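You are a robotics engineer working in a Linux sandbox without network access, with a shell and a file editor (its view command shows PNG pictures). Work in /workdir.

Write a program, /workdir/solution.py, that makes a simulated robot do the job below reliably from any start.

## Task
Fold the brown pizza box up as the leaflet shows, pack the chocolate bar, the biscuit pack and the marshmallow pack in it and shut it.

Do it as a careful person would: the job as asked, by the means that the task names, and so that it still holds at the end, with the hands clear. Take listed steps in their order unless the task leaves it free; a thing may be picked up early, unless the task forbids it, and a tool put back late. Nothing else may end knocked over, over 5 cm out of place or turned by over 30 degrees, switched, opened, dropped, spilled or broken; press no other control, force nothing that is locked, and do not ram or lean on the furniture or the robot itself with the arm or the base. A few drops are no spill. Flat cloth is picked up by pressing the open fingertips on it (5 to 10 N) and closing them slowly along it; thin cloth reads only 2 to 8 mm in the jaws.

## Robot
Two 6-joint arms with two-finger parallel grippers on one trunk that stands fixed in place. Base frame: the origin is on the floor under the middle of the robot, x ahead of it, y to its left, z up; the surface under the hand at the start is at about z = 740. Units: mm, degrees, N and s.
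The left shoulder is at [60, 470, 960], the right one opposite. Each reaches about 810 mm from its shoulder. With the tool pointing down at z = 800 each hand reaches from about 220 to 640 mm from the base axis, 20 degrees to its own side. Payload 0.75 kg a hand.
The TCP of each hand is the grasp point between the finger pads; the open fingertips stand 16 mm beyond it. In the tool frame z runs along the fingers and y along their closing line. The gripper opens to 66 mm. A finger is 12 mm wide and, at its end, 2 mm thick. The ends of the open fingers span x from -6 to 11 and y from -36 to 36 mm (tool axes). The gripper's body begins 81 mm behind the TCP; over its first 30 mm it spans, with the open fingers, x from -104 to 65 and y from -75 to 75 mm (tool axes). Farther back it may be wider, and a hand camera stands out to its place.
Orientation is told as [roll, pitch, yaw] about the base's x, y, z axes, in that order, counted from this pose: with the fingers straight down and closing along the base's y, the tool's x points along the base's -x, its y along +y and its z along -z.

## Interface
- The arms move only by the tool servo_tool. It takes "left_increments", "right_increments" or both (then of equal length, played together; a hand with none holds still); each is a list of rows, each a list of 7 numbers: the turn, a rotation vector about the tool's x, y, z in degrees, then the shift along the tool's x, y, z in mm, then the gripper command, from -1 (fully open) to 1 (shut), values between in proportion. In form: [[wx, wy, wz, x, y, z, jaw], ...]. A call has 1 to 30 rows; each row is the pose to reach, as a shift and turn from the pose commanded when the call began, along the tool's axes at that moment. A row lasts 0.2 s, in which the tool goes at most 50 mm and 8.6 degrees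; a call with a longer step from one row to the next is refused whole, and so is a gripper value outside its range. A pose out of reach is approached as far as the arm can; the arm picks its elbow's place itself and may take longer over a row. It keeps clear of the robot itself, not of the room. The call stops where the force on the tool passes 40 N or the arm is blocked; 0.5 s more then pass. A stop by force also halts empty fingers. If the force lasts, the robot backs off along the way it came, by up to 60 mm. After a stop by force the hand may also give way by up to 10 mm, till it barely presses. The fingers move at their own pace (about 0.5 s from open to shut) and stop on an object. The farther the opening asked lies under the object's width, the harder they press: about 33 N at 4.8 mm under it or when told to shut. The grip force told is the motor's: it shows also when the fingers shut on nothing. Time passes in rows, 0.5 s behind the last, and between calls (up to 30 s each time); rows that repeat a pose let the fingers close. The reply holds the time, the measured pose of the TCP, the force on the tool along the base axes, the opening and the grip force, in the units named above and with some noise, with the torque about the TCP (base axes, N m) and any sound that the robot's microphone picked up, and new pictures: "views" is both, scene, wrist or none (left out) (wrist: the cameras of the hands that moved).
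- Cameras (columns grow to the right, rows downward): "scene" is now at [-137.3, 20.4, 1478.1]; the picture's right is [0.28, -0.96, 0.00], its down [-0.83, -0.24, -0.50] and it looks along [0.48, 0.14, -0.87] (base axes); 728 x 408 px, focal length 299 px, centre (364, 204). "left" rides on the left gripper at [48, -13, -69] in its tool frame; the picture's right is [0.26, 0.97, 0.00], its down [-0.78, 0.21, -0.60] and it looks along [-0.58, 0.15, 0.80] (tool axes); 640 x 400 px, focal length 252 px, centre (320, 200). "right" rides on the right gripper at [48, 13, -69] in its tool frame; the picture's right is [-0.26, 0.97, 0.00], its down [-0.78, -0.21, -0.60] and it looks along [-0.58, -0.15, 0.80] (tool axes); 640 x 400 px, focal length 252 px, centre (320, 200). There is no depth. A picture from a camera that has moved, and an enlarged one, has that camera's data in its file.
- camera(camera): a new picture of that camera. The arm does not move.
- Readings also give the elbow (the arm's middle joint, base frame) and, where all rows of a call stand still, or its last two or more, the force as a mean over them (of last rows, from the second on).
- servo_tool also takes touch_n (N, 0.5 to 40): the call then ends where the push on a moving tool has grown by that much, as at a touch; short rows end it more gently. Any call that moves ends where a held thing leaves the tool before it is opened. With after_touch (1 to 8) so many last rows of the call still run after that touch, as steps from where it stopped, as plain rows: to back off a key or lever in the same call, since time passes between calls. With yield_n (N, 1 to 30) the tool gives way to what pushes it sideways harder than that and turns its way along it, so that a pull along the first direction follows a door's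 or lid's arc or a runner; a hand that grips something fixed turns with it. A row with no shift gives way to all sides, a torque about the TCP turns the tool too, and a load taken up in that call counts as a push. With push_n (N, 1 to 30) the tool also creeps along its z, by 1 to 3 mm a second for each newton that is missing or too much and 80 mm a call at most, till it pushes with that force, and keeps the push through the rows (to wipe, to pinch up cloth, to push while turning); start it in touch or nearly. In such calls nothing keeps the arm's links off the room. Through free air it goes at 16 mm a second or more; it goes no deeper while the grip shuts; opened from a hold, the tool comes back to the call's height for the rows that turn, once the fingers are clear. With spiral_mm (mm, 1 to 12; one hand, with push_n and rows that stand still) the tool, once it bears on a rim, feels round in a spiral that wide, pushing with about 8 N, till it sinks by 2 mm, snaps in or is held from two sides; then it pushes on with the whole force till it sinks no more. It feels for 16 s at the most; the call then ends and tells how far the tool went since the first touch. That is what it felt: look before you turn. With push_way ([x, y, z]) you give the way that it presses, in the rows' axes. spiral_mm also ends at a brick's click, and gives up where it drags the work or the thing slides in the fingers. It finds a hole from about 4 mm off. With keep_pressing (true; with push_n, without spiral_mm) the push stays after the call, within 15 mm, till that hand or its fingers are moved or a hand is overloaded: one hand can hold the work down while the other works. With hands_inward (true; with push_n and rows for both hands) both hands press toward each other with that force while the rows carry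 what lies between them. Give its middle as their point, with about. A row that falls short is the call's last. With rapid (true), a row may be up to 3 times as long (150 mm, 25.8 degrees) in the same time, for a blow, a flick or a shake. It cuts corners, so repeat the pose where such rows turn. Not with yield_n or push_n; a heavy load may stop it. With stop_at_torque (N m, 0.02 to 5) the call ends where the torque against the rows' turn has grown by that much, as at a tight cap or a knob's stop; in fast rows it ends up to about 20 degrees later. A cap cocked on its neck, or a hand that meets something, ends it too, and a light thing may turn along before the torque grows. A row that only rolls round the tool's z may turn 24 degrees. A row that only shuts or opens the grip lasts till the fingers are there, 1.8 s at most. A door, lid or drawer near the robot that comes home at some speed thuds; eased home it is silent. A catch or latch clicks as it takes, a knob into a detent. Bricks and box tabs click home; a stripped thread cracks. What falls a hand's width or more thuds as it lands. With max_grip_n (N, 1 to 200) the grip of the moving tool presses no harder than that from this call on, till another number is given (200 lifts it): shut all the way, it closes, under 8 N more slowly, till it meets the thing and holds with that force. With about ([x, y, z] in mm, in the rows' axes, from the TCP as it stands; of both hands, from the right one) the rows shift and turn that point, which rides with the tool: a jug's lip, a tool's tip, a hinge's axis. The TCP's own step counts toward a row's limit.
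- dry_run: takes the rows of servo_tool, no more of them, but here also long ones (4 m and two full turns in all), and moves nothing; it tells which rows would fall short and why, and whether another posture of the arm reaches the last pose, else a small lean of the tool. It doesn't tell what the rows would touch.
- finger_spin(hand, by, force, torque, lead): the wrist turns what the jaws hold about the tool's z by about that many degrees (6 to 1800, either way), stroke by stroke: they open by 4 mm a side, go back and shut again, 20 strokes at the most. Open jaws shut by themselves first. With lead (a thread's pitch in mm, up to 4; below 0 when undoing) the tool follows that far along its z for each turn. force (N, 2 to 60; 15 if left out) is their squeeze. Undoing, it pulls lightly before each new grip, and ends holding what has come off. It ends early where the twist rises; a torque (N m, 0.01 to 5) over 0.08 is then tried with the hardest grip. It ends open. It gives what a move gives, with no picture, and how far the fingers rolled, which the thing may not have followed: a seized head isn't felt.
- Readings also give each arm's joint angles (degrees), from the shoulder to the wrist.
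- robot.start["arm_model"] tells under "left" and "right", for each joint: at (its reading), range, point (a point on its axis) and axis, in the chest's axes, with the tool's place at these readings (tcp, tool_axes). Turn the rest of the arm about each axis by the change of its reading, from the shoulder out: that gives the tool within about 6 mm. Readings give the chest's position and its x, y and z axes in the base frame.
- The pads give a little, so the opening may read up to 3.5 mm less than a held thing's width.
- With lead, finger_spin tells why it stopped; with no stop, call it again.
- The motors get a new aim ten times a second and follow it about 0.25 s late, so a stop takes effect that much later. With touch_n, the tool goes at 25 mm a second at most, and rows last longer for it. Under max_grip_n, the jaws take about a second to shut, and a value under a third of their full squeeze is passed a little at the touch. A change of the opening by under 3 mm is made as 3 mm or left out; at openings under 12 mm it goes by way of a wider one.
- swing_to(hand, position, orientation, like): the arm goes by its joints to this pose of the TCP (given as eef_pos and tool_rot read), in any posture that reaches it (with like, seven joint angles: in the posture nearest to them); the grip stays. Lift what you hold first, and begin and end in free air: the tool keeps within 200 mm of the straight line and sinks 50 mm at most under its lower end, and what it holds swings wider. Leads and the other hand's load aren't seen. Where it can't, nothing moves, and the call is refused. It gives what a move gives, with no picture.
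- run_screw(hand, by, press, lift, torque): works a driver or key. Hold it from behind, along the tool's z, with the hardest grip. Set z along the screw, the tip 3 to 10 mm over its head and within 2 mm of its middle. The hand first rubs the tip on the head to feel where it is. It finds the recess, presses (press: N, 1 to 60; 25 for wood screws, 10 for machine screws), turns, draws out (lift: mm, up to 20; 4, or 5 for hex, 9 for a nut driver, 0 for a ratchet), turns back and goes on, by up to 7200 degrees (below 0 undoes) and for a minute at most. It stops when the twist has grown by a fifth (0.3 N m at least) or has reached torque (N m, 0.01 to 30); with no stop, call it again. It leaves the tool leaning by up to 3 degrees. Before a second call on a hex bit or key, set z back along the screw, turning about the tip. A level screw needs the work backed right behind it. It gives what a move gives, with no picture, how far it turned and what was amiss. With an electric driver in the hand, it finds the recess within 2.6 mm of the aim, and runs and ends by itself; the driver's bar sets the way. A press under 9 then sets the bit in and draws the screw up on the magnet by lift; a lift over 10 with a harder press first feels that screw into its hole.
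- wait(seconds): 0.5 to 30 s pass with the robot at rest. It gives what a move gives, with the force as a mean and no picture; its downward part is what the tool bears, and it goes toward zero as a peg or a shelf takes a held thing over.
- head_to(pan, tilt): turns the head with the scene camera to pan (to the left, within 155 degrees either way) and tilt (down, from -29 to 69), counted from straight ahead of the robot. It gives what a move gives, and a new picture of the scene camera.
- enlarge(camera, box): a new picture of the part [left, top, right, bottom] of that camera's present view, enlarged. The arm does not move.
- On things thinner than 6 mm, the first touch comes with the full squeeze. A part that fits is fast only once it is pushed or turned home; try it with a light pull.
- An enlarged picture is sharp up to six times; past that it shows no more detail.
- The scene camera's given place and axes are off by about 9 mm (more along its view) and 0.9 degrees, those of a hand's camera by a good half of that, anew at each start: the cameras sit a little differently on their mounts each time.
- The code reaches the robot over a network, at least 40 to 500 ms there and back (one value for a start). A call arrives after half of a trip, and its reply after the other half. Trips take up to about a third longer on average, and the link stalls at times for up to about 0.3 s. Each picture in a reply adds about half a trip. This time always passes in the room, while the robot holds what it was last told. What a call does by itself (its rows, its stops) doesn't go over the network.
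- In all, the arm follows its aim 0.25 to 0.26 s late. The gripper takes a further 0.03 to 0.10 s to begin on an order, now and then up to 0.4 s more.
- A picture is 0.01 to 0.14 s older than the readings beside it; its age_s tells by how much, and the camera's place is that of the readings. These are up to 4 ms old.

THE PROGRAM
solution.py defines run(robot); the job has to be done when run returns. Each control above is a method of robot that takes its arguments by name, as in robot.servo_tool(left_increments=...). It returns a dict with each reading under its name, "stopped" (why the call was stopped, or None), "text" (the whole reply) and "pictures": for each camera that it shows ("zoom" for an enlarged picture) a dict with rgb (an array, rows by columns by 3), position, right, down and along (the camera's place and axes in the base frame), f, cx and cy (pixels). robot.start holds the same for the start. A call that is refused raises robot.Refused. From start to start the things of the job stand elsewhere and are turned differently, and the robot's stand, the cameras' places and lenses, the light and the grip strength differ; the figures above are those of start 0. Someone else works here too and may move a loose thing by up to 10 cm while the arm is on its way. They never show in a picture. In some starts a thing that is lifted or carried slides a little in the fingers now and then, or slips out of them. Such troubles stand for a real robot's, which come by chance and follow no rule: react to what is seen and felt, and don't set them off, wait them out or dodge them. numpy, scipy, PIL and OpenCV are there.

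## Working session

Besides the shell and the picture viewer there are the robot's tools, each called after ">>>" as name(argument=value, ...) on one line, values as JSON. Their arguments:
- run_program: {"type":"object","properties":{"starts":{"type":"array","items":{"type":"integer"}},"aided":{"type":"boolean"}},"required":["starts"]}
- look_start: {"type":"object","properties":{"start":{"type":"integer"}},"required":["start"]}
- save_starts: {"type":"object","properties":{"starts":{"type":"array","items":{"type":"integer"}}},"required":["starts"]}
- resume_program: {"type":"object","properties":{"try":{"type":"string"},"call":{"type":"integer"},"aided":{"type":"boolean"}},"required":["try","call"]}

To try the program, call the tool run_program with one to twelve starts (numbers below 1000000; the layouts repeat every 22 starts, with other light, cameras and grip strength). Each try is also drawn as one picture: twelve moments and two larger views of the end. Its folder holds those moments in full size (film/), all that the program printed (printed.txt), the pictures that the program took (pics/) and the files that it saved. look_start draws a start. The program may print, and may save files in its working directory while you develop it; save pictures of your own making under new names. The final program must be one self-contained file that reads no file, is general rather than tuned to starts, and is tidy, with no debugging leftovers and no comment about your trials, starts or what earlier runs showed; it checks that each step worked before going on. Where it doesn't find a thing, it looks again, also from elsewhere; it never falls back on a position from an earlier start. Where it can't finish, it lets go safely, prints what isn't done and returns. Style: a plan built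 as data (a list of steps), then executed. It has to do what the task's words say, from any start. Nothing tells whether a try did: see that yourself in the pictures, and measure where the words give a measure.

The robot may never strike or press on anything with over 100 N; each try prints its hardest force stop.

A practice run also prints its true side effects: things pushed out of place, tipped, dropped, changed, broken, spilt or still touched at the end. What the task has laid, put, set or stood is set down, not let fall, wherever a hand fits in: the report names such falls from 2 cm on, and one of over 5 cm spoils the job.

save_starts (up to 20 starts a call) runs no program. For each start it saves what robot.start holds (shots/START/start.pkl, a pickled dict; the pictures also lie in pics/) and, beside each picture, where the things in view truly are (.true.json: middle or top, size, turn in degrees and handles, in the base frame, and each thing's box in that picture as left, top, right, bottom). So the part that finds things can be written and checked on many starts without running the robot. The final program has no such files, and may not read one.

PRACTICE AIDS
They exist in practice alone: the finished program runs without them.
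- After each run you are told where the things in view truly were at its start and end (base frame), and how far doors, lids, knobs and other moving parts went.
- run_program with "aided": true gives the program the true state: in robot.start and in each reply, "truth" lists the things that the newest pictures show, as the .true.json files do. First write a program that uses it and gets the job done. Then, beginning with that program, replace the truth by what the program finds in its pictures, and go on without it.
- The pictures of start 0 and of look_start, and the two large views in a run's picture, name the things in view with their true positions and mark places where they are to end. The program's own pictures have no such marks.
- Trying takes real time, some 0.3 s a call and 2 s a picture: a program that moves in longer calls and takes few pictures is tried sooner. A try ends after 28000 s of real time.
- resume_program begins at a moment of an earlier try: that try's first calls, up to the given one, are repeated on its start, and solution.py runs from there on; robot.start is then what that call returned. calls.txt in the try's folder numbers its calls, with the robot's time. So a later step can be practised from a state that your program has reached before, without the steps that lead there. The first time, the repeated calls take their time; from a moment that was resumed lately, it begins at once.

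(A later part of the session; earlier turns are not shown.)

```bash
cd /workdir && cat src/f_job.py
```

```text
# ---------------------------------------------------------------------------------------- the handwork

HOME = {'left': np.array([300., 380, 1000]), 'right': np.array([300., -400, 1050])}
OTHER = {'left': 'right', 'right': 'left'}
REST = np.zeros(3)
MOST_ROLL = 40.                                         # how far a pinching tool rolls from upright
STATION = np.array([422., -50, 181])                    # where both arms reach all of the box: x, y, yaw
GRASP = 11.                                             # how deep a panel is pinched


def strain(hand, p, R):
    """How awkward a pose is for an arm: under 1 where it is well within reach."""
    q = joints_of(hand, p, R)
    reach = np.linalg.norm(p - HAND * R[:, 2] - SHOULDER[hand])
    body = GRIPPER[hand] @ R.T + p
    plate = np.minimum(PLATE[0] - body[:, 0], PLATE[1] - body[:, 2]).max()
    return max((reach - 520) / 65, (q[1] + 40) / 27, (abs(q[3]) - 90) / 60, (abs(q[5]) - 100) / 65, (abs(q[4] - 70) - 25) / 28,
               1.5 + plate / 20, 1.5 + (TABLE - body[:, 2].min()) / 20)


def kept(angle):
    """The angle that a crease springs back to from a fold."""
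    return max(0., .62 * (angle - 15))


def apart(points, hand, goal):
    """How far some points keep from the body of a gripper."""
    points = (points - goal.p) @ goal.R
    return min(np.maximum(part[0] - points, points - part[-1]).max(1).min() for part in BLOCKS[hand])


def body(hand, goal):
    return SKIN[hand] @ goal.R.T + goal.p


def low_corner(R):
    """The place on a fingertip's edge that comes down first, along the tool's x."""
    return 2.5 - 8.5 * np.clip(8 * R[2, 0], -1, 1)


def standoff(R, finger, normal, depth):
    """How far the low corner of a pad is from an upright panel that this finger touches, reaching so deep."""
    corners = np.array([[x + flare * h - low_corner(R), finger * thick * (2 + .4 * h), -h]
                        for x, flare in ((-6, -.3), (11, .3)) for thick in (0, 1) for h in (0, -depth / R[2, 2])])
    return -(corners @ R.T @ normal).min()


class Crease:
    """A level crease in the box frame: a point of it, the way its flat panel lies, and the panel's length."""

    def __init__(self, name, point, out, length):
        self.name, self.point, self.out, self.length = name, np.array([*point, CARD / 2]), out, length
        self.axis = np.cross(out, Z)

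    def turned(self, angle):
        return turn(self.axis * angle)

    def spot(self, angle, radius, outside=0.):
        """A point that turns with the panel, that far from the crease and that far off its middle plane."""
        return self.point + self.turned(angle) @ (radius * self.out - outside * Z)


class Job:
    def __init__(self, robot):
        self.eye = Eye()
        self.arms = Arms(robot, self.eye)
        self.overview = None

    # ----- poses in the box frame

    def at(self, point, R, finger=0., width=None, push=None, free=False):
        """The goal that puts a fingertip at a point; finger is its place along the closing line."""
        origin, B = self.eye.box()
        return Goal(origin + B @ (point - R @ [low_corner(R), finger, TIP_Z]), B @ R, width,
                    None if push is None else B @ push, free)

    def home(self, hand):
        toward = unit((HOME[hand] - SHOULDER[hand]) * [1, 1, 0])
        return Goal(HOME[hand], frame(-Z, np.cross(Z, toward)), None, REST, free=True)

    def lifted(self, hand, height):
        goal = self.arms.goal[hand]
        return Goal(goal.p + Z * max(0, TABLE + height - goal.p[2]), push=REST)

    def relaxed(self, hand, opening):
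        """The goal at which a hand stops pressing and opens by so much, without moving."""
        return Goal(*self.arms.pose(hand), min(OPEN, self.arms.width(hand) + opening), REST)

    # ----- looking

    def take_in(self, camera, picture, search=None, **options):
        if DEV.fake: return np.zeros(200, int)  # DEV
        DEV.keep(self, camera, picture, dict(options, search=search))  # DEV
        view = View(camera, picture, self.arms.reply)
        if search:
            self.eye.search(view, *search)
        matched = self.eye.update(view, **options)
        DEV.draw(self)  # DEV
        return matched

    def look(self, hand, **options):
        return self.take_in(hand, self.arms.call('camera', camera=hand)['pictures'][hand], **options)

    def look_from_head(self, **options):
        """An enlarged picture of the box from the scene camera."""
        (origin, B), view = self.eye.box(), self.overview
        points = place(panel_frames(self.eye.x[Eye.ANGLES]), EDGE_PANEL, EDGE_POINT) @ B.T + origin
        uv = view.project(self.eye.camera(view), points)
        half = ((np.ptp(uv, axis=0) / 2 + 10) / view.size).max() * view.size
        middle = np.clip((uv.min(0) + uv.max(0)) / 2, half, view.size - half)
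        reply = self.arms.call('enlarge', camera='scene', box=[int(v) for v in np.r_[middle - half, middle + half]])
        return self.take_in('scene', reply['pictures']['zoom'], **options)

    # ----- steps

    def survey(self):
        self.arms.move({hand: [self.lifted(hand, 260), self.home(hand), Goal(width=OPEN)] for hand in HANDS})
        reply = self.arms.call('head_to', pan=0, tilt=55)
        self.overview = View('scene', reply['pictures']['scene'], reply)
        if DEV.fake: return self.eye.forget(Eye.BOX, DEV.fake, [1, 1, 1])  # DEV
        self.eye.find_blank(self.overview)
        self.eye.update(self.overview, (8, 4, 3))
        self.look_from_head()

    def calibrate(self):
        """Each hand looks at the flat blank in several postures, which tells where it truly is."""
        origin, B = self.eye.box()
        for veer, lean, roll, height in ((0, 30, 0, 130), (40, 35, -30, 110), (-40, 35, 30, 110), (0, 25, 70, 90), (0, 25, -70, 90)):
            paths = {}
            for hand, spot in (('left', -130 * Y), ('right', 190 * Y)):
                spot = origin + B @ spot
                toward = turn(Z * veer) @ unit((spot - SHOULDER[hand]) * [1, 1, 0])
                R = turn(np.cross(toward, Z) * lean) @ frame(-Z, np.cross(Z, toward)) @ turn(Z * roll)
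                sight = R @ [-.3, 0, 1]
                paths[hand] = [Goal(spot + sight * height / sight[2] * [.5, .5, 1], R, OPEN, free=True), Goal()]
            reply = self.arms.move(paths, views='wrist')
            for hand in HANDS:
                matched = self.take_in(hand, reply['pictures'][hand], reaches=(36, 24, 14, 8, 4, 3) if not veer and not roll else (14, 8, 4, 3))
                DEV.log(hand, len(matched), self.eye.x[Eye.ERROR[hand]])  # DEV
        self.arms.move({hand: [self.lifted(hand, 200), self.home(hand)] for hand in HANDS})

    # ----- holding and pinching

    def tool(self, lean, toward, closing):
        """Tool axes (box frame): fingers leaning from straight down toward a level direction."""
        return frame(turn(np.cross(toward, Z) * lean) @ -Z, closing)

    def cost(self, hand, goals):
        """Under 1 if all these goals are within reach and clear of everything."""
        return max(max(strain(hand, goal.p, goal.R), 1.5 - self.room(hand, goal) / 16, .5) for goal in goals)

    def room(self, hand, goal):
        """How far the body of the gripper keeps from the card and from the other gripper."""
        (origin, B), other = self.eye.box(), self.arms.goal[OTHER[hand]]
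        card = place(panel_frames(self.eye.x[Eye.ANGLES]), EDGE_PANEL, EDGE_POINT) @ B.T + origin
        return min(apart(card, hand, goal), apart(body(OTHER[hand], other), hand, goal) - 15,
                   apart(body(hand, goal), OTHER[hand], other) - 15)

    def go_over(self, hand, goal, height=150, **options):
        """Brings a hand through free air to a goal, and trims it there."""
        last = self.arms.goal[hand]
        if np.linalg.norm((goal.p - last.p)[:2]) < 15 and np.linalg.norm(turn_of(goal.R @ last.R.T)) < 10:
            height = 0
        above = Goal(goal.p + Z * max(0, TABLE + height - goal.p[2]), goal.R, goal.width, REST, free=True)
        routes = [[self.lifted(hand, height), Goal(above.p + back * unit(HOME[hand] - above.p), goal.R, goal.width, REST, free=True), above]
                  for back in (0, 80, 160)]
        route = max(routes, key=lambda route: min(8, *[self.room(hand, row) for row in self.arms.rows(hand, route, 30, 12)[1:]]))
        self.arms.move({hand: route + [goal, Goal()]}, **options)
        self.arms.trim(hand)

    def bear_down(self, hand, goal, force, start=2):
        """Sets a hand down and makes it press with that force."""
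        near = [Goal(goal.p + start * Z, goal.R, goal.width, REST)] if start else []
        self.arms.move({hand: near + [Goal(goal.p, goal.R, goal.width, -force * Z), Goal(), Goal()]}, speed=6)
        self.press(hand, force)

    def press(self, hand, force):
        for _ in range(4):
            lack = force - self.arms.force(hand)[2]
            if abs(lack) < 2.5 or DEV.fake: break  # DEV
            if abs(lack) < 2.5:
                break
            self.arms.move({hand: [Goal(push=self.arms.goal[hand].push - np.clip(1.3 * lack, -8, 9) * Z), Goal(), Goal()]})

    def hold(self, hand, point, toward, force=20.):
        """Presses the box on the table with both open fingertips."""
        tools = [self.tool(lean, toward, s * np.cross(Z, toward)) for lean in (15, 22, 30, 38, 45) for s in (1, -1)]
        R = min(tools, key=lambda R: self.cost(hand, [self.at(point, R)])
                + (GRIPPER[hand] @ R.T @ toward).max() / 100 + (1 + R[2, 2]))
        DEV.log('hold', R[:, 2], R[:, 0], self.room(hand, self.at(point, R)))  # DEV
        self.go_over(hand, self.at(point + 15 * Z, R, width=OPEN))
        self.bear_down(hand, self.at(point, R), force)
        DEV.hand(self, hand, 'hold')  # DEV

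    def clear(self, *hands, height=170):
        self.arms.move({hand: [Goal(push=REST), self.lifted(hand, height), self.home(hand)] for hand in hands})

    def recheck(self, *names):
        """Follows the box, and the creases named, in a picture from the head."""
        self.eye.loosen(6, 1.5)
        self.look_from_head(search=names and (names, 24), reaches=(24, 14, 8, 4, 3))

    def drag(self, station):
        """Slides the box to a place on the table, with two fingertips pressed on its floor."""
        arms, hand, point = self.arms, 'right', np.array([0, 30, CARD])
        for _ in range(4):
            now = self.eye.x[Eye.BOX].copy()
            way = np.r_[station[:2] - now[:2], wrap(station[2] - now[2])]
            if np.linalg.norm(way[:2]) < 9 and abs(way[2]) < 3:
                return

            def along(goal, u):
                origin, T = self.eye.box()[0], turn(Z * way[2] * u)
                return Goal(origin + u * np.r_[way[:2], 0] + T @ (goal.p - origin), T @ goal.R)
            tools = [self.tool(lean, -Y, turn(Z * a) @ X) for lean in (0, 10, 20) for a in (0, 180)]
            R = min(tools, key=lambda R: 1 + R[2, 2] + self.cost(hand, [along(self.at(point, R), u) for u in (0, 1)]))
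            self.go_over(hand, self.at(point + 15 * Z, R, width=OPEN))
            self.bear_down(hand, self.at(point, R), 10)
            DEV.hand(self, hand, 'drag')  # DEV
            start, end = arms.goal[hand], along(Goal(*arms.pose(hand)), 1)
            path = [along(start, u) for u in (.25, .5, .75, 1)]
            for _ in range(3):
                moving = arms.attempt({hand: path + [Goal(), Goal()]}, speed=7, spin=2)
                lag = (end.p - arms.pose(hand)[0]) * [1, 1, 0]
                DEV.log('dragged', way, lag, arms.force(hand))  # DEV
                if not moving or np.linalg.norm(lag) < 3:
                    break
                path = [Goal(arms.goal[hand].p + lag)]
            arms.move({hand: [self.relaxed(hand, 0), Goal(), self.lifted(hand, 60)]})
            self.eye.forget(Eye.BOX, now + way - lag, [3, 3, 2])
            self.clear(hand)
            self.recheck()
            DEV.state(self, 'dragged')  # DEV
        raise Failed('the box could not be brought within reach')

    def outer(self, crease, base, point, roll, width, command=None, push=None):
        """The goal that puts the finger on the outer side of a crease at a point, the tool rolled about it."""
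        return self.at(point, crease.turned(roll) @ base, np.sign(base[:, 1] @ crease.out) * width / 2, command, push)

    def inner(self, crease, base, point, roll, width, command=None, push=None):
        return self.outer(crease, base, point, roll, -width, command, push)

    def glance(self, hand):
        """Follows the box in a picture from the head, and in the one that the last move brought from this hand."""
        picture = self.arms.reply['pictures'][hand]
        self.recheck()
        return self.take_in(hand, picture, reaches=(8, 4, 3))

    def seat(self, hand, crease, base, pin):
        """Sets the open fingers down astride a flat panel, the inner one pinning the card and the outer one
        just clear of the table; gives the roll at which that is so."""
        arms, roll, idle = self.arms, -3.3, self.arms.torque(hand)
        self.bear_down(hand, self.inner(crease, base, pin, roll, OPEN), 20)
        while roll < 2:
            B = self.eye.box()[1]
            closing = B.T @ arms.pose(hand)[1][:, 1]
            drop = -OPEN * closing[2] * np.sign(closing @ crease.out)
            if drop < 2.6 and (idle - arms.torque(hand)) @ B @ crease.axis > .02 * max(8, arms.force(hand)[2]):
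                break
            roll += max(.5, drop - 3)
            arms.move({hand: [self.inner(crease, base, pin, roll, OPEN), Goal()]})
        self.press(hand, 21)
        return roll

    def pry(self, hand, crease, base, inset=9.5):
        """Bends a flat panel up with one hand: one fingertip pins the card, the other lifts the panel's edge.

        Strokes follow one another till one ends with the edge still in the jaws. Gives the angle that stays.
        """
        arms, angles = self.arms, np.arange(0., 100)
        pin = crease.point - inset * crease.out + CARD / 2 * Z
        edge = (crease.length - 1.5j) * np.exp(1j * np.radians(angles)) + inset - 1.5j

        def in_jaws(roll):
            """For each angle of the panel: the opening at its edge, and how far up the finger that lies."""
            local = edge * np.exp(-1j * np.radians(roll))
            return local.real, local.imag

        def goal(roll, width, command=None, push=None):
            return self.inner(crease, base, pin, roll, width, command, push)

        self.go_over(hand, self.inner(crease, base, pin + 25 * Z, 0, OPEN, OPEN), views='wrist')
        for grip in (11, 12, 13, 11, 14, 12, 15, 10, 13, 16):
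            self.glance(hand)
            DEV.state(self, 'glanced')  # DEV
            roll = self.seat(hand, crease, base, pin)
            width, height = [v[0] for v in in_jaws(roll)]
            DEV.hand(self, hand, f'seat {roll:.1f} {arms.goal[hand].push[2]:.0f}', crease.name)  # DEV
            arms.move({hand: [goal(roll, width - 2, width - 12), Goal(), Goal(), Goal()]}, max_grip_n=grip)
< truncated lines 290-487 >
...        if 'click' in arms.reply['text']:
                break
        arms.move({'right': [self.relaxed('right', 0), self.lifted('right', 110)]})
        arms.move({'left': [self.relaxed('left', 0), Goal(width=OPEN), Goal(), Goal(), self.lifted('left', 110)]})
        self.clear(*HANDS)
        for name in ('front', 'rim', 'inner', 'right side', 'left side', 'right front ear', 'left front ear'):
            self.eye.expect(name, 90, 1)
        self.recheck()

    def raise_back(self):
        """Lifts the lid by its flap and draws it taut, which stands the back wall up; then lays it out again."""
        arms, hand, crease = self.arms, 'right', Crease('flap', (0, 331), Y, 41.7)
        self.hold('left', np.array([0, 25, CARD]), Y, 24)
        base = self.choose_base(hand, crease, [(crease.spot(0, 25), 0), (crease.spot(38, 25), 38), (crease.spot(55, 30), -35),
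                                               (np.array([0, 40, 260]), 0)])
        self.pinch(hand, crease, base, self.pry(hand, crease, base))

        def carried(back, lid, flap, pull):
            point = on_panel('flap', (0, 331 + crease.length - GRASP, CARD / 2), dict(back=back, lid=lid, flap=flap))
            return self.at(point, crease.turned(back + lid + flap - 90) @ base, push=pull * crease.turned(back + lid) @ Y)

        def arc(*poses):
            return [carried(*pose) for a, b in zip(poses, poses[1:]) for pose in np.linspace(a, b, 7)[1:]]
        upright, flat = (91, 14, -10, 11), (0, 0, 55, 9)
        arms.move({hand: arc((0, 0, 60, 0), (40, 6, 40, 5), upright) + [Goal()] * 3}, speed=22)
        DEV.look(self, hand); DEV.hand(self, hand, 'up', 'back', 'lid', 'flap')  # DEV
        arms.move({hand: arc(upright, (45, 0, 35, 2), flat)}, speed=22)
        arms.move({hand: [Goal(push=arms.goal[hand].push - 5 * Z)] + [Goal()] * 29})
        DEV.look(self, hand); DEV.hand(self, hand, 'down', 'back', 'lid', 'flap'); DEV.hand(self, 'left')  # DEV
        self.crease_flap(hand, crease, base)

    def crease_flap(self, hand, crease, base):
        """Folds the pinched flap a little past upright; it keeps the spring that will hold the lid shut."""
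        self.bend(hand, crease, base, 60, 102)
        self.bend(hand, crease, base, 102, 72)
        self.arms.move({hand: [self.relaxed(hand, 0), Goal(width=40), Goal(), Goal(), self.lifted(hand, 110)]})
        self.clear(*HANDS)
        self.eye.expect('back', 4, 5)
        self.eye.expect('lid', -3, 5)
        self.eye.expect('flap', 56, 8)
        self.eye.limp = {'back', 'lid'}
        self.recheck('flap')

    def stand_wing(self, name, sign):
        self.stand('right', Crease(name, (87.3 * sign, 272), sign * X, 43.2), 166, 104)

    def lift_lid(self):
        """Takes the lid up by a wing till the back wall stands, and lets it sink to where it stays."""
        arms, hand, wing = self.arms, 'right', 99.
        self.hold('left', np.array([-25, 0, CARD]), Y, 20)

        def carried(base, back, lid, off=0.):
            point = on_panel('right wing', (115 + off, 245, CARD / 2), {'back': back, 'lid': lid, 'right wing': wing})
            return self.at(point, turn(X * (back + lid)) @ turn(Y * (90 - wing)) @ base)
        arc = np.linspace((0, 0), (87, 4), 14)
        base = min((self.tool(lean, -Y, s * X) for lean in (42, 46, 50) for s in (1, -1)),
                   key=lambda base: self.cost(hand, [carried(base, *pose) for pose in arc[[0, 6, 13]]]))
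        DEV.log('base', base[:, 2], base[:, 0], [round(self.cost(hand, [carried(base, *pose)]), 1) for pose in arc[[0, 6, 13]]])  # DEV
        DEV.log([np.int32(joints_of(hand, g.p, g.R)).tolist() for g in [carried(base, *pose) for pose in arc[::3]]])  # DEV
        above = carried(base, 0, 0, 45)
        self.go_over(hand, Goal(above.p, above.R, OPEN), height=120, views='wrist')
        self.glance(hand)
        rest = self.eye.angle('back'), self.eye.angle('lid')
        arms.move({hand: [carried(base, *rest, 45), Goal(width=36), carried(base, *rest), Goal(width=16), Goal(width=0)] + [Goal()] * 4},
                  speed=12, max_grip_n=14)
        DEV.hand(self, hand, 'wing', 'right wing', 'back', 'lid')  # DEV
        if not .8 < arms.width(hand) < 7:
            raise Failed('the wing is not between the fingers')
        arms.move({hand: [carried(base, *pose) for pose in arc[1:]] + [Goal()] * 14}, speed=22)
        DEV.look(self, hand); DEV.hand(self, hand, 'up', 'right wing', 'back', 'lid')  # DEV
        arms.move({hand: [carried(base, *pose) for pose in arc[:4:-1]] + [Goal(), Goal(width=30), Goal(), Goal(), carried(base, *arc[5], 50)]}, speed=22)
        DEV.hand(self, hand, 'left', 'right wing', 'back', 'lid')  # DEV
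        self.clear(*HANDS, height=230)
        self.eye.expect('back', 30, 12)
        self.eye.expect('lid', 0, 6)
        self.recheck('back', 'lid')

    # ----- the packs

    def find_pack(self, name):
        if DEV.fake: return DEV.pack(name)  # DEV
        view = View('scene', self.arms.call('camera', camera='scene')['pictures']['scene'], self.arms.reply)
        pose, fit = self.eye.fit_pack(view, name, self.eye.seek_pack(view, name))
        DEV.log('pack', name, pose, round(fit, 2), DEV.pack(name))  # DEV
        if fit < .45:
            raise Failed(f'the {name} is not to be seen')
        return pose

    def on_pack(self, pose, grasp, height, width=None):
        """The goal that has the fingertips at a height on both sides of a pack's middle."""
        lean, flip, side = grasp
        way = turn(Z * (pose[2] + flip)) @ X
        R = self.tool(lean, way, side * np.cross(Z, way))
        return Goal(np.r_[pose[:2], TABLE + height] - R @ [low_corner(R), 0, TIP_Z], R, width, REST)

    def slot(self, x, grasp):
        """The pose of a pack that lies in the box at this X."""
        origin, B = self.eye.box()
        return np.r_[(origin + B @ [x, 2, 0])[:2], self.eye.x[Eye.BOX][2] + 90 - grasp[1]]

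    def in_box(self, x, grasp, height):
        return self.on_pack(self.slot(x, grasp), grasp, height + CARD)

    def carry(self, start, end, grasp, height=105):
        """Goals that take a pack level from above one pose to above another, turning the way that is easier."""
        ends = [np.r_[end[:2], start[2] + (end[2] - start[2]) % 360 - back] for back in (0, 360)]
        return min(([self.on_pack(pose, grasp, height) for pose in np.linspace(start, end, 10)] for end in ends),
                   key=lambda goals: max(strain('left', goal.p, goal.R) for goal in goals))

    def pack(self, name, down, final):
        """Takes a pack from the table, lowers it into the box at one X and slides it along to another."""
        arms, hand, (_, wide, tall) = self.arms, 'left', PACKS[name][0]
        low, pose = tall - 13, self.find_pack(name)

        def cost(grasp):
            goals = [self.on_pack(pose, grasp, low), *self.carry(pose, self.slot(down, grasp), grasp), self.in_box(final, grasp, low)]
            return max(self.cost(hand, goals), 2 + (TABLE - body(hand, goals[0])[:, 2].min()) / 30) + grasp[0] / 150
        grasp = min(((lean, flip, side) for lean in range(0, 46, 5) for flip in (0, 180) for side in (1, -1)), key=cost)
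        DEV.log('grasp', grasp, round(cost(grasp), 2))  # DEV
        self.go_over(hand, self.on_pack(pose, grasp, 60, OPEN), height=130, views='wrist')
        if not DEV.fake:  # DEV
            view = View(hand, arms.reply['pictures'][hand], arms.reply)  # DEV
            pose, fit = self.eye.fit_pack(view, name, pose); DEV.keep(self, hand, arms.reply['pictures'][hand], {})  # DEV
            DEV.log('near', pose, round(fit, 2))  # DEV
        arms.move({hand: [self.on_pack(pose, grasp, 35, wide + 18), self.on_pack(pose, grasp, low), Goal()]}, speed=14)
        arms.trim(hand)
        arms.move({hand: [Goal(), Goal(width=0)] + [Goal()] * 8}, max_grip_n=5)
        DEV.hand(self, hand, 'gripped')  # DEV
        if DEV.fake: arms.reply['left_grip_width'] = wide  # DEV
        if abs(arms.width(hand) - wide) > 6:
            raise Failed(f'the {name} is not between the fingers')
        arms.move({hand: self.carry(pose, self.slot(down, grasp), grasp) + [Goal()]}, carrying=True, speed=22, views='wrist')
        arms.trim(hand)
        self.recheck()
        DEV.hand(self, hand, 'above')  # DEV
        arms.move({hand: [self.in_box(down, grasp, low + 55), self.in_box(down, grasp, low + 4), Goal(), self.in_box(final, grasp, low + 3),
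                          self.in_box(final, grasp, low - 1.5), Goal(), Goal()]}, carrying=True, speed=10)
        DEV.look(self, hand); DEV.hand(self, hand, 'down')  # DEV
        arms.move({hand: [Goal(width=arms.width(hand) + 6), Goal(), Goal(), Goal(), self.lifted(hand, 90)]}, speed=14)
        self.clear(hand, height=130)
        self.recheck()
        DEV.log('packed', DEV.pack(name), DEV.things[name]['centre'], DEV.things[name].get('tilt'))  # DEV

    # ----- the lid

    def swing_lid(self, end):
        """The right fingertips take the lid over from behind, and hold it at that angle."""
        arms, hand = self.arms, 'right'
        start, R = (self.eye.angle('back'), self.eye.angle('lid')), self.tool(45, Y, -Y)
        self.go_over('left', self.at(np.array([0, -115, 30]), R, width=0), height=110)
        arms.move({'left': [self.at(np.array([0, -100, 28]), R), Goal()]}, speed=6)

        def pushing(style, back, lid, radius=130., off=0.):
            (steep, side), L = style, turn(X * (back + lid))
            R = self.tool(np.interp(back + lid, (70, 150), (steep, 35)), -Y, side * X)
            corner = 8.5 * np.clip(8 * R[:, 0] @ L[:, 2], -1, 1)
            point = on_panel('lid', (0, 147.5 + radius + corner * np.sign(R[2, 0]), -off), dict(back=back, lid=lid))
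            return self.at(point - R[:, 0] * (2.5 + corner - low_corner(R)), R, width=OPEN)
        style = min(((steep, side) for steep in (50, 56, 62) for side in (1, -1)), key=lambda style: self.cost(
            hand, [pushing(style, *start, 215, 16), pushing(style, *start, 130, 16), pushing(style, 88, 8), pushing(style, 90, end)]) - style[0] / 200)
        DEV.log('style', style, np.array(start))  # DEV
        self.go_over(hand, pushing(style, *start, 215, 16), height=200)
        arms.move({hand: [pushing(style, *start, 130, 16)] + [pushing(style, *pose) for pose in np.linspace(start, (88, 8), 10)]
                   + [pushing(style, *pose) for pose in np.linspace((88, 8), (90, end), 12)] + [Goal(), Goal()]}, speed=14)
        DEV.hand(self, hand, 'over', 'back', 'lid', 'flap', 'right wing', 'left wing')  # DEV
        self.eye.expect('back', 89, 2)
        self.eye.expect('lid', end, 3)
        self.eye.expect('flap', self.eye.angle('flap'), 2)
        arms.move({'left': [self.at(np.array([0, -140, 55]), R), self.at(np.array([0, -140, 150]), R)]})
        self.recheck()
        DEV.state(self, 'swung')  # DEV

    def tip(self, hand, x, finger=0.):
        """Where a place on the fingertips' edge truly is, in the box frame."""
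        (p, R), (origin, B) = self.arms.pose(hand), self.eye.box()
        return B.T @ (p + R @ [x, finger, TIP_Z] - origin)

    def back_up(self):
        """Stands the right fingertips against the top of the back wall; gives the place on them that touches it."""
        R = min((self.tool(38, -Y, side * X) for side in (1, -1)), key=lambda R: self.cost('right', [self.at(np.array([0, 125, 35]), R)]))
        self.go_over('right', self.at(np.array([0, 135, 36]), R, width=OPEN), height=150)
        self.eye.expect('back', 86, 3)
        self.recheck()
        wall = on_panel('back', (0, 141, 0), {'back': self.eye.angle('back')})
        self.arms.move({'right': [self.at(wall - 17 * R[:, 0] * np.sign(R[2, 0]), R), Goal()]}, speed=6)
        return 5 - low_corner(R)

    def tuck_flap(self, fold=106.):
        """One left fingertip folds the flap in, the other takes the lid down; the right ones back the box."""
        arms, hand, radius, width = self.arms, 'left', 23., 33.
        rest, R = self.eye.angle('flap'), self.tool(45, Y, -Y)
        names = 'back', 'lid', 'flap', 'right wing', 'left wing'  # DEV

        def on_flap(lid, flap, off=0.):
            return on_panel('flap', (0, 331 + radius, -off), dict(back=90, lid=lid, flap=flap))

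        def guiding(lid, flap, off=0., shift=0., down=0.):
            push = turn(X * (90 + lid + flap)) @ Z * max(0, flap - rest) * .16 - down * Z
            return self.at(on_flap(lid, flap, off) + shift * Y, R, width / 2, width, push)

        def guide(poses, shift, down=0., speed=6):
            goals = [guiding(*pose, 0, shift, down) for pose in poses]
            arms.move({hand: goals + [Goal(), Goal()], 'right': [Goal(push=-goal.push * [1, 1, 0]) for goal in goals]}, speed=speed)
            DEV.look(self, hand); DEV.hand(self, hand, f'guided {shift:.1f}', *names); DEV.hand(self, 'right')  # DEV
            return self.tip(hand, 2.5, width / 2) - on_flap(*poses[-1]) - (self.tip('right', corner)[1] - 98.2) * Y
        start = np.array([self.eye.angle('lid'), rest])
        self.go_over(hand, guiding(*start, 20), height=160)
        DEV.look(self, hand); DEV.hand(self, hand, 'above', *names)  # DEV
        arms.move({hand: [guiding(*start), guiding(*start + [4, 10]), Goal()]}, speed=6)
        DEV.look(self, hand); DEV.hand(self, hand, 'taken', *names)  # DEV
        corner = self.back_up()
        DEV.hand(self, 'right', 'backed', *names); DEV.state(self)  # DEV
        shift = self.tip('right', corner)[1] - 98.2
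        miss = guide(np.linspace(start + [4, 10], (71, fold), 10), shift, speed=8)
        for _ in range(3):
            DEV.log('miss', miss)  # DEV
            if miss[1] > -1:
                break
            shift -= miss[1]
            miss = guide([(71, fold)], shift)
        for lid in (75, 79, 82):
            miss = guide([(lid, fold - 1)], shift, 2)
            DEV.log('miss', miss)  # DEV
        top = self.tip(hand, 2.5, -width / 2)
        path = [self.at(top, self.tool(lean, Y, -Y), -w / 2, w, -2 * Z) for lean, w in ((38, 33), (31, 33), (25, 37), (22, 44), (22, 51), (22, 58))]
        arms.move({hand: path + [Goal()], 'right': [Goal(push=REST)]}, spin=4)
        DEV.look(self, hand); DEV.hand(self, hand, 'rolled', *names)  # DEV
        self.bear_down(hand, self.at(np.r_[top[:2], 52], self.tool(22, Y, -Y), -29), 7, start=6)
        arms.move({hand: [Goal()] * 25})
        DEV.look(self, hand); DEV.hand(self, hand, 'pressed', *names)  # DEV
        arms.move({hand: [self.relaxed(hand, 0), self.lifted(hand, 130)]}, speed=8)
        DEV.look(self, hand); DEV.hand(self, hand, 'off', *names)  # DEV
        arms.move({'right': [Goal(arms.goal['right'].p + self.eye.box()[1] @ Y * 20)]})
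        self.clear(*HANDS)
        self.eye.expect('back', 90, 3)
        self.eye.expect('lid', 88, 6)
        self.eye.expect('flap', 90, 3)
        self.recheck('lid')
        DEV.state(self)  # DEV
        arms.call('wait', seconds=30); self.recheck('lid')  # DEV
```

```bash
cd /workdir && sed -n 286,492p src/f_job.py
```

```text
            roll = self.seat(hand, crease, base, pin)
            width, height = [v[0] for v in in_jaws(roll)]
            DEV.hand(self, hand, f'seat {roll:.1f} {arms.goal[hand].push[2]:.0f}', crease.name)  # DEV
            arms.move({hand: [goal(roll, width - 2, width - 12), Goal(), Goal(), Goal()]}, max_grip_n=grip)
            DEV.hand(self, hand, f'closed {width:.1f}', crease.name)  # DEV
            path, push = [], arms.goal[hand].push[2]
            while roll < 37:
                roll += 1.1 if roll < 20 else 2.2
                widths, heights = in_jaws(roll)
                angle = angles[abs(heights - height).argmin()]
                width = np.interp(angle, angles, widths)
                path.append(goal(roll, width - 2, width - 20, push * np.interp(roll, (3, 30), (1, .7)) * Z))
            held = arms.attempt({hand: path + [Goal()]}) and arms.grip(hand) > 2 and arms.width(hand) > width - 14
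            held = held or DEV.fake  # DEV
            DEV.hand(self, hand, f'rolled {angle} {width:.1f}', crease.name)  # DEV
            self.eye.expect(crease.name, kept(angle) if held else 2, 6)
            arms.move({hand: [self.relaxed(hand, 4), Goal(), self.inner(crease, base, pin + 25 * Z, roll, arms.width(hand) + 4),
                              self.inner(crease, base, pin + 25 * Z, roll - 8, OPEN, OPEN), self.inner(crease, base, pin + 25 * Z, 0, OPEN), Goal()]},
                      spin=5, views='wrist')
            arms.trim(hand)
            if held:
                self.glance(hand)
                DEV.state(self, 'pried')  # DEV
                return kept(angle)
        raise Failed(f'the {crease.name} could not be lifted')

    def pinch(self, hand, crease, base, rest):
        """Closes the jaws on a panel that stands open at an angle, rising with its edge as it comes upright."""
        first, path = crease.length * np.sin(np.radians(rest)) - min(5, rest / 5), []
        for angle in np.linspace(rest, 90, 12):
            overlap = np.interp(angle, (55, 88), (first, GRASP))
            width = overlap / np.tan(np.radians(angle)) + CARD / np.sin(np.radians(angle))
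            tip = crease.spot(angle, crease.length, CARD / 2) - overlap * Z
            path.append(self.outer(crease, base, tip, 0, width, width - 3 if width > 9 else 0, REST))
        self.arms.move({hand: [Goal(path[0].p, path[0].R), Goal()] + path + [Goal(), Goal()]}, speed=8, max_grip_n=200, views='wrist')
        DEV.hand(self, hand, 'pinched', crease.name)  # DEV
        if not .8 < self.arms.width(hand) < 9:
            raise Failed(f'the {crease.name} is not between the fingers')

    def bend(self, hand, crease, base, start, end, **options):
        """Turns a pinched panel about its crease; far over, the tool stops rolling and the panel tilts in the jaws."""
        path = []
        for angle in np.linspace(start, end, int(abs(end - start) / 5) + 2):
            roll = min(angle - 90, MOST_ROLL)
            tilt = np.radians(angle - 90 - roll)
            width = GRASP * np.sin(tilt) + CARD * np.cos(tilt)
            push = np.interp(angle, (90, 130, 160), (5, 9, 24) if end > start else (3, 4, 8))
            path.append(self.outer(crease, base, crease.spot(angle, crease.length - GRASP, CARD / 2), roll, width, push=-push * Z))
        self.arms.move({hand: path + [Goal(), Goal()]}, **options)
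        DEV.look(self, hand)  # DEV
        DEV.hand(self, hand, f'bent {end}', crease.name)  # DEV

    def press_fold(self, hand, crease, base, fold):
        """Presses a panel that lies far over until the height of the outer fingertip shows that angle, and holds it."""
        arms, finger = self.arms, np.sign(base[:, 1] @ crease.out)
        for _ in range(6):
            (p, R), B = arms.pose(hand), self.eye.box()[1]
            tip = p + R @ [low_corner(B.T @ R), finger * arms.width(hand) / 2, TIP_Z]
            excess = tip[2] - TABLE - crease.spot(fold, crease.length - GRASP, CARD / 2)[2]
            DEV.look(self, hand)  # DEV
            DEV.hand(self, hand, f'excess {excess:.1f}', crease.name)  # DEV
            if excess < .7 or arms.force(hand)[2] > 30:
                break
            arms.move({hand: [Goal(push=arms.goal[hand].push - min(5, 1.5 * excess + 1) * Z), Goal(), Goal()]})
        arms.move({hand: [Goal(push=.88 * arms.goal[hand].push)] + [Goal()] * 26})

    def choose_base(self, hand, crease, poses):
        """The lean of the tool along a crease that is best for some poses: (point, roll about the crease)."""
        along = np.cross(Z, crease.out)
        tools = [self.tool(lean, along, s * crease.out) for lean in range(-45, 46, 5) for s in (1, -1)]
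        return min(tools, key=lambda R: .3 * (1 + R[2, 2]) + self.cost(
            hand, [self.at(point, crease.turned(roll) @ R) for point, roll in poses]))

    def stand(self, hand, crease, fold, rest):
        """Lifts a flat panel, and folds it so far past upright that it stays upright."""
        base = self.choose_base(hand, crease, [(crease.spot(roll, 25), roll) for roll in (0, 20, 29, 38)] + [(crease.spot(fold, 35), MOST_ROLL)])
        DEV.log('base', base[:, 2], base[:, 0])  # DEV
        self.pinch(hand, crease, base, self.pry(hand, crease, base))
        self.bend(hand, crease, base, 90, 130)
        self.bend(hand, crease, base, 130, fold, max_grip_n=9)
        self.press_fold(hand, crease, base, fold)
        DEV.look(self, hand)  # DEV
        DEV.hand(self, hand, 'held', crease.name)  # DEV
        self.bend(hand, crease, base, fold, 125)
        self.bend(hand, crease, base, 125, rest, max_grip_n=200)
        self.arms.move({hand: [Goal(push=REST), Goal(width=30), Goal(width=OPEN), Goal(), self.lifted(hand, 110)]})
        self.eye.expect(crease.name, 96, 4)
        self.clear(hand)
        self.recheck()

    def stand_side(self, name, sign):
        self.stand('right', Crease(name, (91.5 * sign, 35), sign * X, 51.5), 162, 90)

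    def steady(self, hand, crease, toward, angle, depth=24., force=10.):
        """Pinches an upright panel and holds it at an angle, pressing it on the table; gives the goal for any angle."""
        point = crease.spot(angle, crease.length - depth)
        tools = [crease.turned(angle - 90) @ self.tool(lean, toward, s * crease.out) for lean in (22, 30, 38, 45) for s in (1, -1)]
        R = min(tools, key=lambda R: self.cost(hand, [self.at(point, R)]) + (GRIPPER[hand] @ R.T @ toward).max() / 100 + 1 + R[2, 2])
        self.go_over(hand, self.at(point + (depth + 20) * Z, R, width=OPEN), height=120, views='wrist')
        self.glance(hand)
        self.arms.move({hand: [self.at(point, R, width=30), Goal(), Goal(width=16), Goal(width=0), Goal(), Goal(), Goal(push=-force * Z), Goal()]},
                       speed=12, max_grip_n=200)
        DEV.hand(self, hand, 'steady', crease.name)  # DEV
        if not .8 < self.arms.width(hand) < 6:
            raise Failed(f'the {crease.name} is not between the fingers')
        self.eye.expect(crease.name, angle, 2)
        return lambda other: self.at(crease.spot(other, crease.length - depth), crease.turned(other - angle) @ R)

    def let_go(self, hand, height=110):
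        self.arms.move({hand: [self.relaxed(hand, 0), Goal(width=26), Goal(), Goal(self.arms.pose(hand)[0] + 45 * Z), self.lifted(hand, height)]})

    def fold_ear(self, sign, end):
        """One hand holds a side wall leaning out a little, so that its ear swings clear of the floor. A finger of
        the other sweeps the ear round, and the jaws squeeze it toward the wall."""
        hand, side = 'right' if end > 0 else 'left', 'right' if sign > 0 else 'left'
        name, wall = f'{side} {"back" if end > 0 else "front"} ear', Crease(side + ' side', (91.5 * sign, -28 * end), sign * X, 51.5)
        held = self.steady(OTHER[hand], wall, end * Y, 86)

        def sweeping(R, angle, lift=0.):
            outer, E = np.sign(sign * R[0, 1]), turn(Z * sign * end * angle)
            normal = sign * E @ X
            point = [93.5 * sign, 93.2 * end, 32 + lift] + 40 * end * E @ Y + (CARD / 2 + standoff(R, -outer, normal, 19)) * normal
            width = np.clip(95.5 - sign * point[0] + np.interp(angle, (124, 142), (12, 0)), 14, OPEN)
            return self.at(point, R, -outer * width / 2, width)
        first, last = self.eye.angle(name) - 18, 154
        tools = [self.tool(lean, -end * Y, s * X) for lean in (15, 20, 25, 30, 35, 40) for s in (1, -1)]
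        R = min(tools, key=lambda R: 1 + R[2, 2] + self.cost(hand, [sweeping(R, angle) for angle in (first, 40, 100, last)]))
        above = sweeping(R, 0, 45)
        self.go_over(hand, Goal(above.p, above.R, OPEN), height=110, views='wrist')
        self.glance(hand)
        first = self.eye.angle(name) - 18
        self.arms.move({hand: [sweeping(R, first, 40), sweeping(R, first), Goal()]})
        self.arms.move({hand: [sweeping(R, angle) for angle in np.linspace(first, 124, 20)] + [Goal()]}, speed=9)
        DEV.look(self, hand)  # DEV
        DEV.hand(self, hand, 'half', name, side + ' side')  # DEV
        self.arms.move({hand: [sweeping(R, angle) for angle in np.linspace(130, last, 5)] + [Goal()] * 10}, speed=6)
        DEV.look(self, hand)  # DEV
        DEV.hand(self, hand, 'full', name, side + ' side')  # DEV
        self.arms.move({hand: [sweeping(R, angle) for angle in np.linspace(146, 66, 9)] + [sweeping(R, 66, 70)]}, speed=10)
        self.arms.move({OTHER[hand]: [held(91.5), Goal()]})
        self.let_go(OTHER[hand])
        DEV.look(self, hand)  # DEV
        DEV.hand(self, hand, 'left', name, side + ' side')  # DEV
        self.eye.expect(name, 87, 6)
        self.eye.expect(wall.name, 91, 2)

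    def fold_ears(self, end):
        for sign in (1, -1):
            self.fold_ear(sign, end)
        self.clear(*HANDS)
        self.recheck()

    def raise_front(self):
        """Lifts the front wall upright by the edge of the inner wall that hangs on it."""
        hand, crease = 'left', Crease('inner', (0, -154.2), -Y, 48.1)
        self.hold('right', np.array([0, 125, CARD]), -Y)
        base = self.choose_base(hand, crease, [(crease.spot(0, 25), 0), (crease.spot(38, 25), 38), (np.array([0, -80, 90]), 15)])
        self.pinch(hand, crease, base, self.pry(hand, crease, base, inset=11))
        radius = crease.length - GRASP

        def carried(front, over):
            point = on_panel('inner', (0, -154.2 - radius, CARD / 2), {'front': front, 'inner': over})
            return self.at(point, crease.turned(min(15, front + over - 90)) @ base, push=-2 * Z)
        self.arms.move({hand: [carried(*pose) for pose in np.linspace((0, 90), (55, 50), 8)]
                        + [carried(*pose) for pose in np.linspace((55, 50), (92, 25), 8)] + [Goal()] * 14}, views='wrist')
        DEV.hand(self, hand, 'up', 'front', 'rim', 'inner', 'right front ear', 'right side')  # DEV
        self.arms.move({hand: [carried(*pose) for pose in np.linspace((92, 25), (58, 32), 6)]
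                        + [Goal(push=REST), Goal(width=30), Goal(width=48), Goal(), self.lifted(hand, 150)]}, views='wrist')
        DEV.hand(self, hand, 'left', 'front', 'rim', 'inner', 'right front ear', 'right side')  # DEV
        for name, angle in (('front', 50), ('rim', 0), ('inner', 32)):
            self.eye.expect(name, angle, 8)

    def roll_inner(self):
        """One fingertip takes the inner wall over and down while the other backs the front wall."""
        hand, crease, base = 'left', Crease('inner', (0, -96.6), -Y, 51.3), self.tool(13, -X, -Y)

        def pushing(front, over, outside=0., squeeze=0.):
            rim = np.interp(over, (60, 130, 180), (0, 10, 60))
            point = on_panel('inner', (-55, -193, -outside), {'front': front, 'rim': rim, 'inner': over - rim})
            lean = min(35, .8 * (180 - over))
            width = 52 if over < 90 else min(52, (point[1] + 98.1 + np.interp(over, (90, 130), (4, 0))) / np.cos(np.radians(lean)))
            return self.inner(crease, base, point, -lean, width, max(0, width - squeeze), -np.interp(over, (60, 120, 150, 175), (0, 8, 6, 3)) * Z)
        front, over = self.eye.angle('front'), self.eye.angle('rim') + self.eye.angle('inner')
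        self.go_over(hand, pushing(front, over, 22), height=150)
        names = 'front', 'rim', 'inner', 'right front ear', 'right side', 'left front ear', 'left side'  # DEV
        path = np.r_[np.linspace((front, over), (90, 45), 8), np.linspace((90, 45), (90, 130), 12)]
        self.arms.move({hand: [pushing(*pose) for pose in path] + [Goal()]}, speed=8)
        DEV.hand(self, hand, 'over', *names)  # DEV
        self.arms.move({hand: [pushing(90, over, 0, np.interp(over, (130, 165, 180), (0, 4, 10))) for over in np.linspace(130, 180, 14)] + [Goal(), Goal(), Goal()]}, speed=6, views='wrist')
        DEV.hand(self, hand, 'shut', *names)  # DEV
        self.lock_tabs()

    def lock_tabs(self):
        """Presses on the rim and eases the squeeze on the walls, till the tabs are heard to click."""
        arms, top, R = self.arms, np.array([65, -91.5, 56.]), self.tool(38, -X, X)
        self.go_over('right', self.at(top + 20 * Z, R, width=0), height=110)
        self.bear_down('right', self.at(top, R), 20)
        for force in (25, 29, 32, 34):
            self.press('right', force)
            arms.move({'left': [Goal(width=0)] + [Goal()] * 4 + [Goal(width=12.5)] + [Goal()] * 5})
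            DEV.hand(self, 'right', 'top', 'front', 'rim', 'inner')  # DEV
            if 'click' in arms.reply['text']:
                break
        arms.move({'right': [self.relaxed('right', 0), self.lifted('right', 110)]})
        arms.move({'left': [self.relaxed('left', 0), Goal(width=OPEN), Goal(), Goal(), self.lifted('left', 110)]})
        self.clear(*HANDS)
        for name in ('front', 'rim', 'inner', 'right side', 'left side', 'right front ear', 'left front ear'):
```

```bash
cd /workdir && cat build.py dev/run.py dev/hooks.py dev/x8.py; ls dev; cat L
```

```text
"""python3 build.py EXPERIMENT.py [RUNDIR K]   |   python3 build.py final"""
import sys,glob,base64,pickle,re,py_compile
parts=[open(f).read() for f in sorted(glob.glob('/workdir/src/[a-f]_*.py'))]
if sys.argv[1]=='final':
    t=''.join(parts)+open('/workdir/src/g_plan.py').read()
    t=''.join(l for l in t.splitlines(True) if not l.rstrip().endswith('# DEV'))
else:
    res=None
    if len(sys.argv)>2:
        d=glob.glob(f'/workdir/runs/{sys.argv[2]}*')[0]; k=-1 if sys.argv[3][0]=='s' else int(sys.argv[3]); raw=open(f'{d}/ck{k:02d}.pkl' if k>=0 else f'{d}/{sys.argv[3]}.pkl','rb').read()
        D=pickle.loads(raw); D['n']=int(sys.argv[4]) if len(sys.argv)>4 else D['n']; res=(k,base64.b64encode(pickle.dumps(D)).decode()); print('resume',d.split('/')[-1],'call',D['n'])
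    t=''.join(parts)+'\n'+open('/workdir/dev/hooks.py').read()+f'RESUME = {res!r}\n'+open(sys.argv[1]).read()+'\n'+open('/workdir/dev/run.py').read()
open('/workdir/solution.py','w').write(t); py_compile.compile('/workdir/solution.py',doraise=True)
def run(robot):
    DEV.fake = robot.fake_box if type(robot).__name__ == 'Fake' else False; DEV.n = -1; DEV.called(robot.start)
    job = Job(robot); first = 0
    if RESUME:
        first = RESUME[0] + 1; DEV.load(job, RESUME[1]); DEV.fake and type(robot).resume(robot, job); job.overview = View('scene', job.arms.call('camera', camera='scene')['pictures']['scene'], job.arms.reply)
    try:
        for k, (what, step, args) in list(enumerate(PLAN))[first:]:
            DEV.log('==', k, what); step(job, *args); DEV.state(job, f'ck{k}'); DEV.save(job, k)
    except Exception:
        e = traceback.format_exc(); DEV.log(' '.join(re.findall(r'line \d+, in \w+', e)), e.strip().split('\n')[-1][:200]); print('EXC', e.strip().split('\n')[-1][:80]); [DEV.hand(job, h, 'exc') for h in HANDS]
import pickle, traceback, base64
np.set_printoptions(precision=1, suppress=True, linewidth=220)
SHORT = {'front wall': 'front', 'wall top': 'rim', 'inner wall': 'inner', 'back wall': 'back', 'right lid wing': 'right wing', 'left lid wing': 'left wing', 'lid flap': 'flap', 'front flap': 'flap', 'tuck flap': 'flap'}
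def abbr(k): return ''.join(w[0] for w in k.split()) if ' ' in k else k
class Dev:
    def __init__(s): s.n = 0; s.things = {}; s.f = open('log.txt', 'w'); s.fake = s.torque = False; s.reply = None
    def called(s, r):
        s.n += 1; t = r.get('truth')
        for x in (t['things'] if isinstance(t, dict) else t) if t else []:
            k = x['name'].replace('brown pizza box ', ''); s.things[SHORT.get(k, k)] = x
        heard = [l[:200] for l in r.get('text', '').split('\n') if l.strip() and not re.match(r'(time_s|left_|right_|chest|head pan|(left|right) joints allow|stopped)', l)] if 'left_eef_pos' in r else []
        if heard: s.log('   TEXT', heard)
        if r.get('stopped'): s.log('   STOP', r['stopped'][:120])
    def log(s, *a): print(s.n, *a, file=s.f); s.f.flush()
    def true(s, k): return s.things['brown pizza box']['tilt'] if k == 'floor' and s.things else s.things[k]['now'] if k in s.things else np.nan
    def state(s, job, tag=''):
        e = job.eye; b = s.things.get('brown pizza box')
        s.log(tag, 'box', e.x[e.BOX], round(getattr(e, 'share', 0), 2), *([b['centre'], b['yaw'] % 360, b['tilt']] if b else []), ' '.join(f'{abbr(k)} {e.angle(k):.0f}~{e.doubt(k):.0f}/{s.true(k):.0f}' for k in NAMES if (abs(e.angle(k)) > 1 or abs(s.true(k)) > 1) and not abs(e.angle(k) - 90) + abs(s.true(k) - 90) < 3))
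    def hand(s, job, h, tag='', *panels):
        o, B = job.eye.box(); p, R = job.arms.pose(h); w = job.arms.width(h); g = job.arms.goal[h]
        s.log(tag, h[0], *[np.int32(np.round(B.T @ (p + R @ [low_corner(B.T @ R), k * w / 2, TIP_Z] - o))) for k in (-1, 1)], 'F', np.int32(B.T @ job.arms.force(h)), *(['T', np.int32(100 * B.T @ job.arms.torque(h))] if s.torque else []), 'w', w, 'g', job.arms.reply[h + '_grasp_force'], *[f'{abbr(k)} {s.true(k):.1f}' for k in panels]); s.save(job, f's{s.n:03d}')
    def keep(s, job, camera, picture, options):
        pic = dict(picture, rgb=cv2.imencode('.png', np.asarray(picture['rgb']))[1])
        pickle.dump(dict(camera=camera, picture=pic, reply={k: v for k, v in job.arms.reply.items() if k not in ('pictures', 'truth')}, options=options, things=s.things,
                         eye={a: b for a, b in vars(job.eye).items() if a != 'last'}), open(f'v{s.n:03d}_{camera}.pkl', 'wb'))
    def pack(s, k): t = s.things.get(k); return np.array([*t['centre'][:2], t['yaw']]) if t else None
    def look(s, job, h): job.arms.call('camera', camera=h)
    def draw(s, job):
        if s.fake: return
        view, x, goal, miss = job.eye.last; im = np.uint8(255 * (view.rgb / 255.) ** .7).copy(); pose, fr = job.eye.scene(view, x); im[view.hidden[::2, ::2] > 0, 2] |= 64
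        for i, P in OUTLINES:
            Q = np.c_[P, np.full(len(P), 1.5)] @ fr[0][i].T + fr[1][i]
            if ((Q - pose[0]) @ pose[1][:, 2] > 10).all(): cv2.polylines(im, [np.int32(view.project(pose, Q) * 4)], True, (255, 0, 255), 1, cv2.LINE_AA, 2)
        for u, m in zip(goal, miss): cv2.circle(im, tuple(np.int32(u + .5).tolist()), 1, (255, 255, 0) if abs(m) < 1.5 else (255, 0, 0), -1)
        cv2.imwrite(f'fit{s.n:03d}_{view.camera}.jpg', im[:, :, ::-1])
    def save(s, job, k):
        if s.fake: return
        d = dict(n=s.n, things=s.things, eye={a: b for a, b in vars(job.eye).items() if a != 'last'}, goal={h: vars(g) for h, g in job.arms.goal.items()}, arms={a: getattr(job.arms, a) for a in ('sent', 'q', 'way')},
                 job={a: b for a, b in vars(job).items() if a not in ('eye', 'arms') and not isinstance(b, View)})
        pickle.dump(d, open(f'ck{k:02d}.pkl' if isinstance(k, int) else k + '.pkl', 'wb'))
    def load(s, job, blob):
        d = pickle.loads(base64.b64decode(blob)); s.n = d['n']; s.things = d['things']; vars(job.eye).update(d['eye']); vars(job.arms).update(d['arms']); vars(job).update(d['job'])
        job.arms.goal = {h: Goal(**g) for h, g in d['goal'].items()}
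DEV = Dev()
AID = False
def fix(job):
    job.drag(STATION); job.stand_wing('right wing', 1)
PLAN = [('flap', None, ()), ('far wing', Job.stand_wing, ('left wing', -1)), ('near wing', fix, ()), ('lift', Job.lift_lid, ()),
  ('choc', Job.pack, ('chocolate bar', -38, -38)), ('bisc', Job.pack, ('biscuit pack', 22, -3)), ('marsh', Job.pack, ('marshmallow pack', 46, 46)), ('swing', Job.swing_lid, (62,)), ('tuck', Job.tuck_flap, ())]
body.py
cal1.py
cal2.py
cal3.py
e1.py
e10.py
e11.py
e12.py
e13.py
e14.py
e15.py
e2.py
e3.py
e4.py
e5.py
e6.py
e7.py
e8.py
e9.py
fake.py
fake2.py
hooks.py
ident.py
kin.py
lib0.py
lib1.py
m.py
model.py
mont.py
off.py
run.py
sub.py
t.py
t1.py
vis0.py
x1.py
x2.py
x3.py
x4.py
x5.py
x6.py
x7.py
x8.py
x9.py
#!/bin/bash
cat /workdir/runs/$1*/log.txt | sed 's/dR \[[^]]*\]//; s/  */ /g; s/\[ /[/g' | cut -c1-${2:-190}
```

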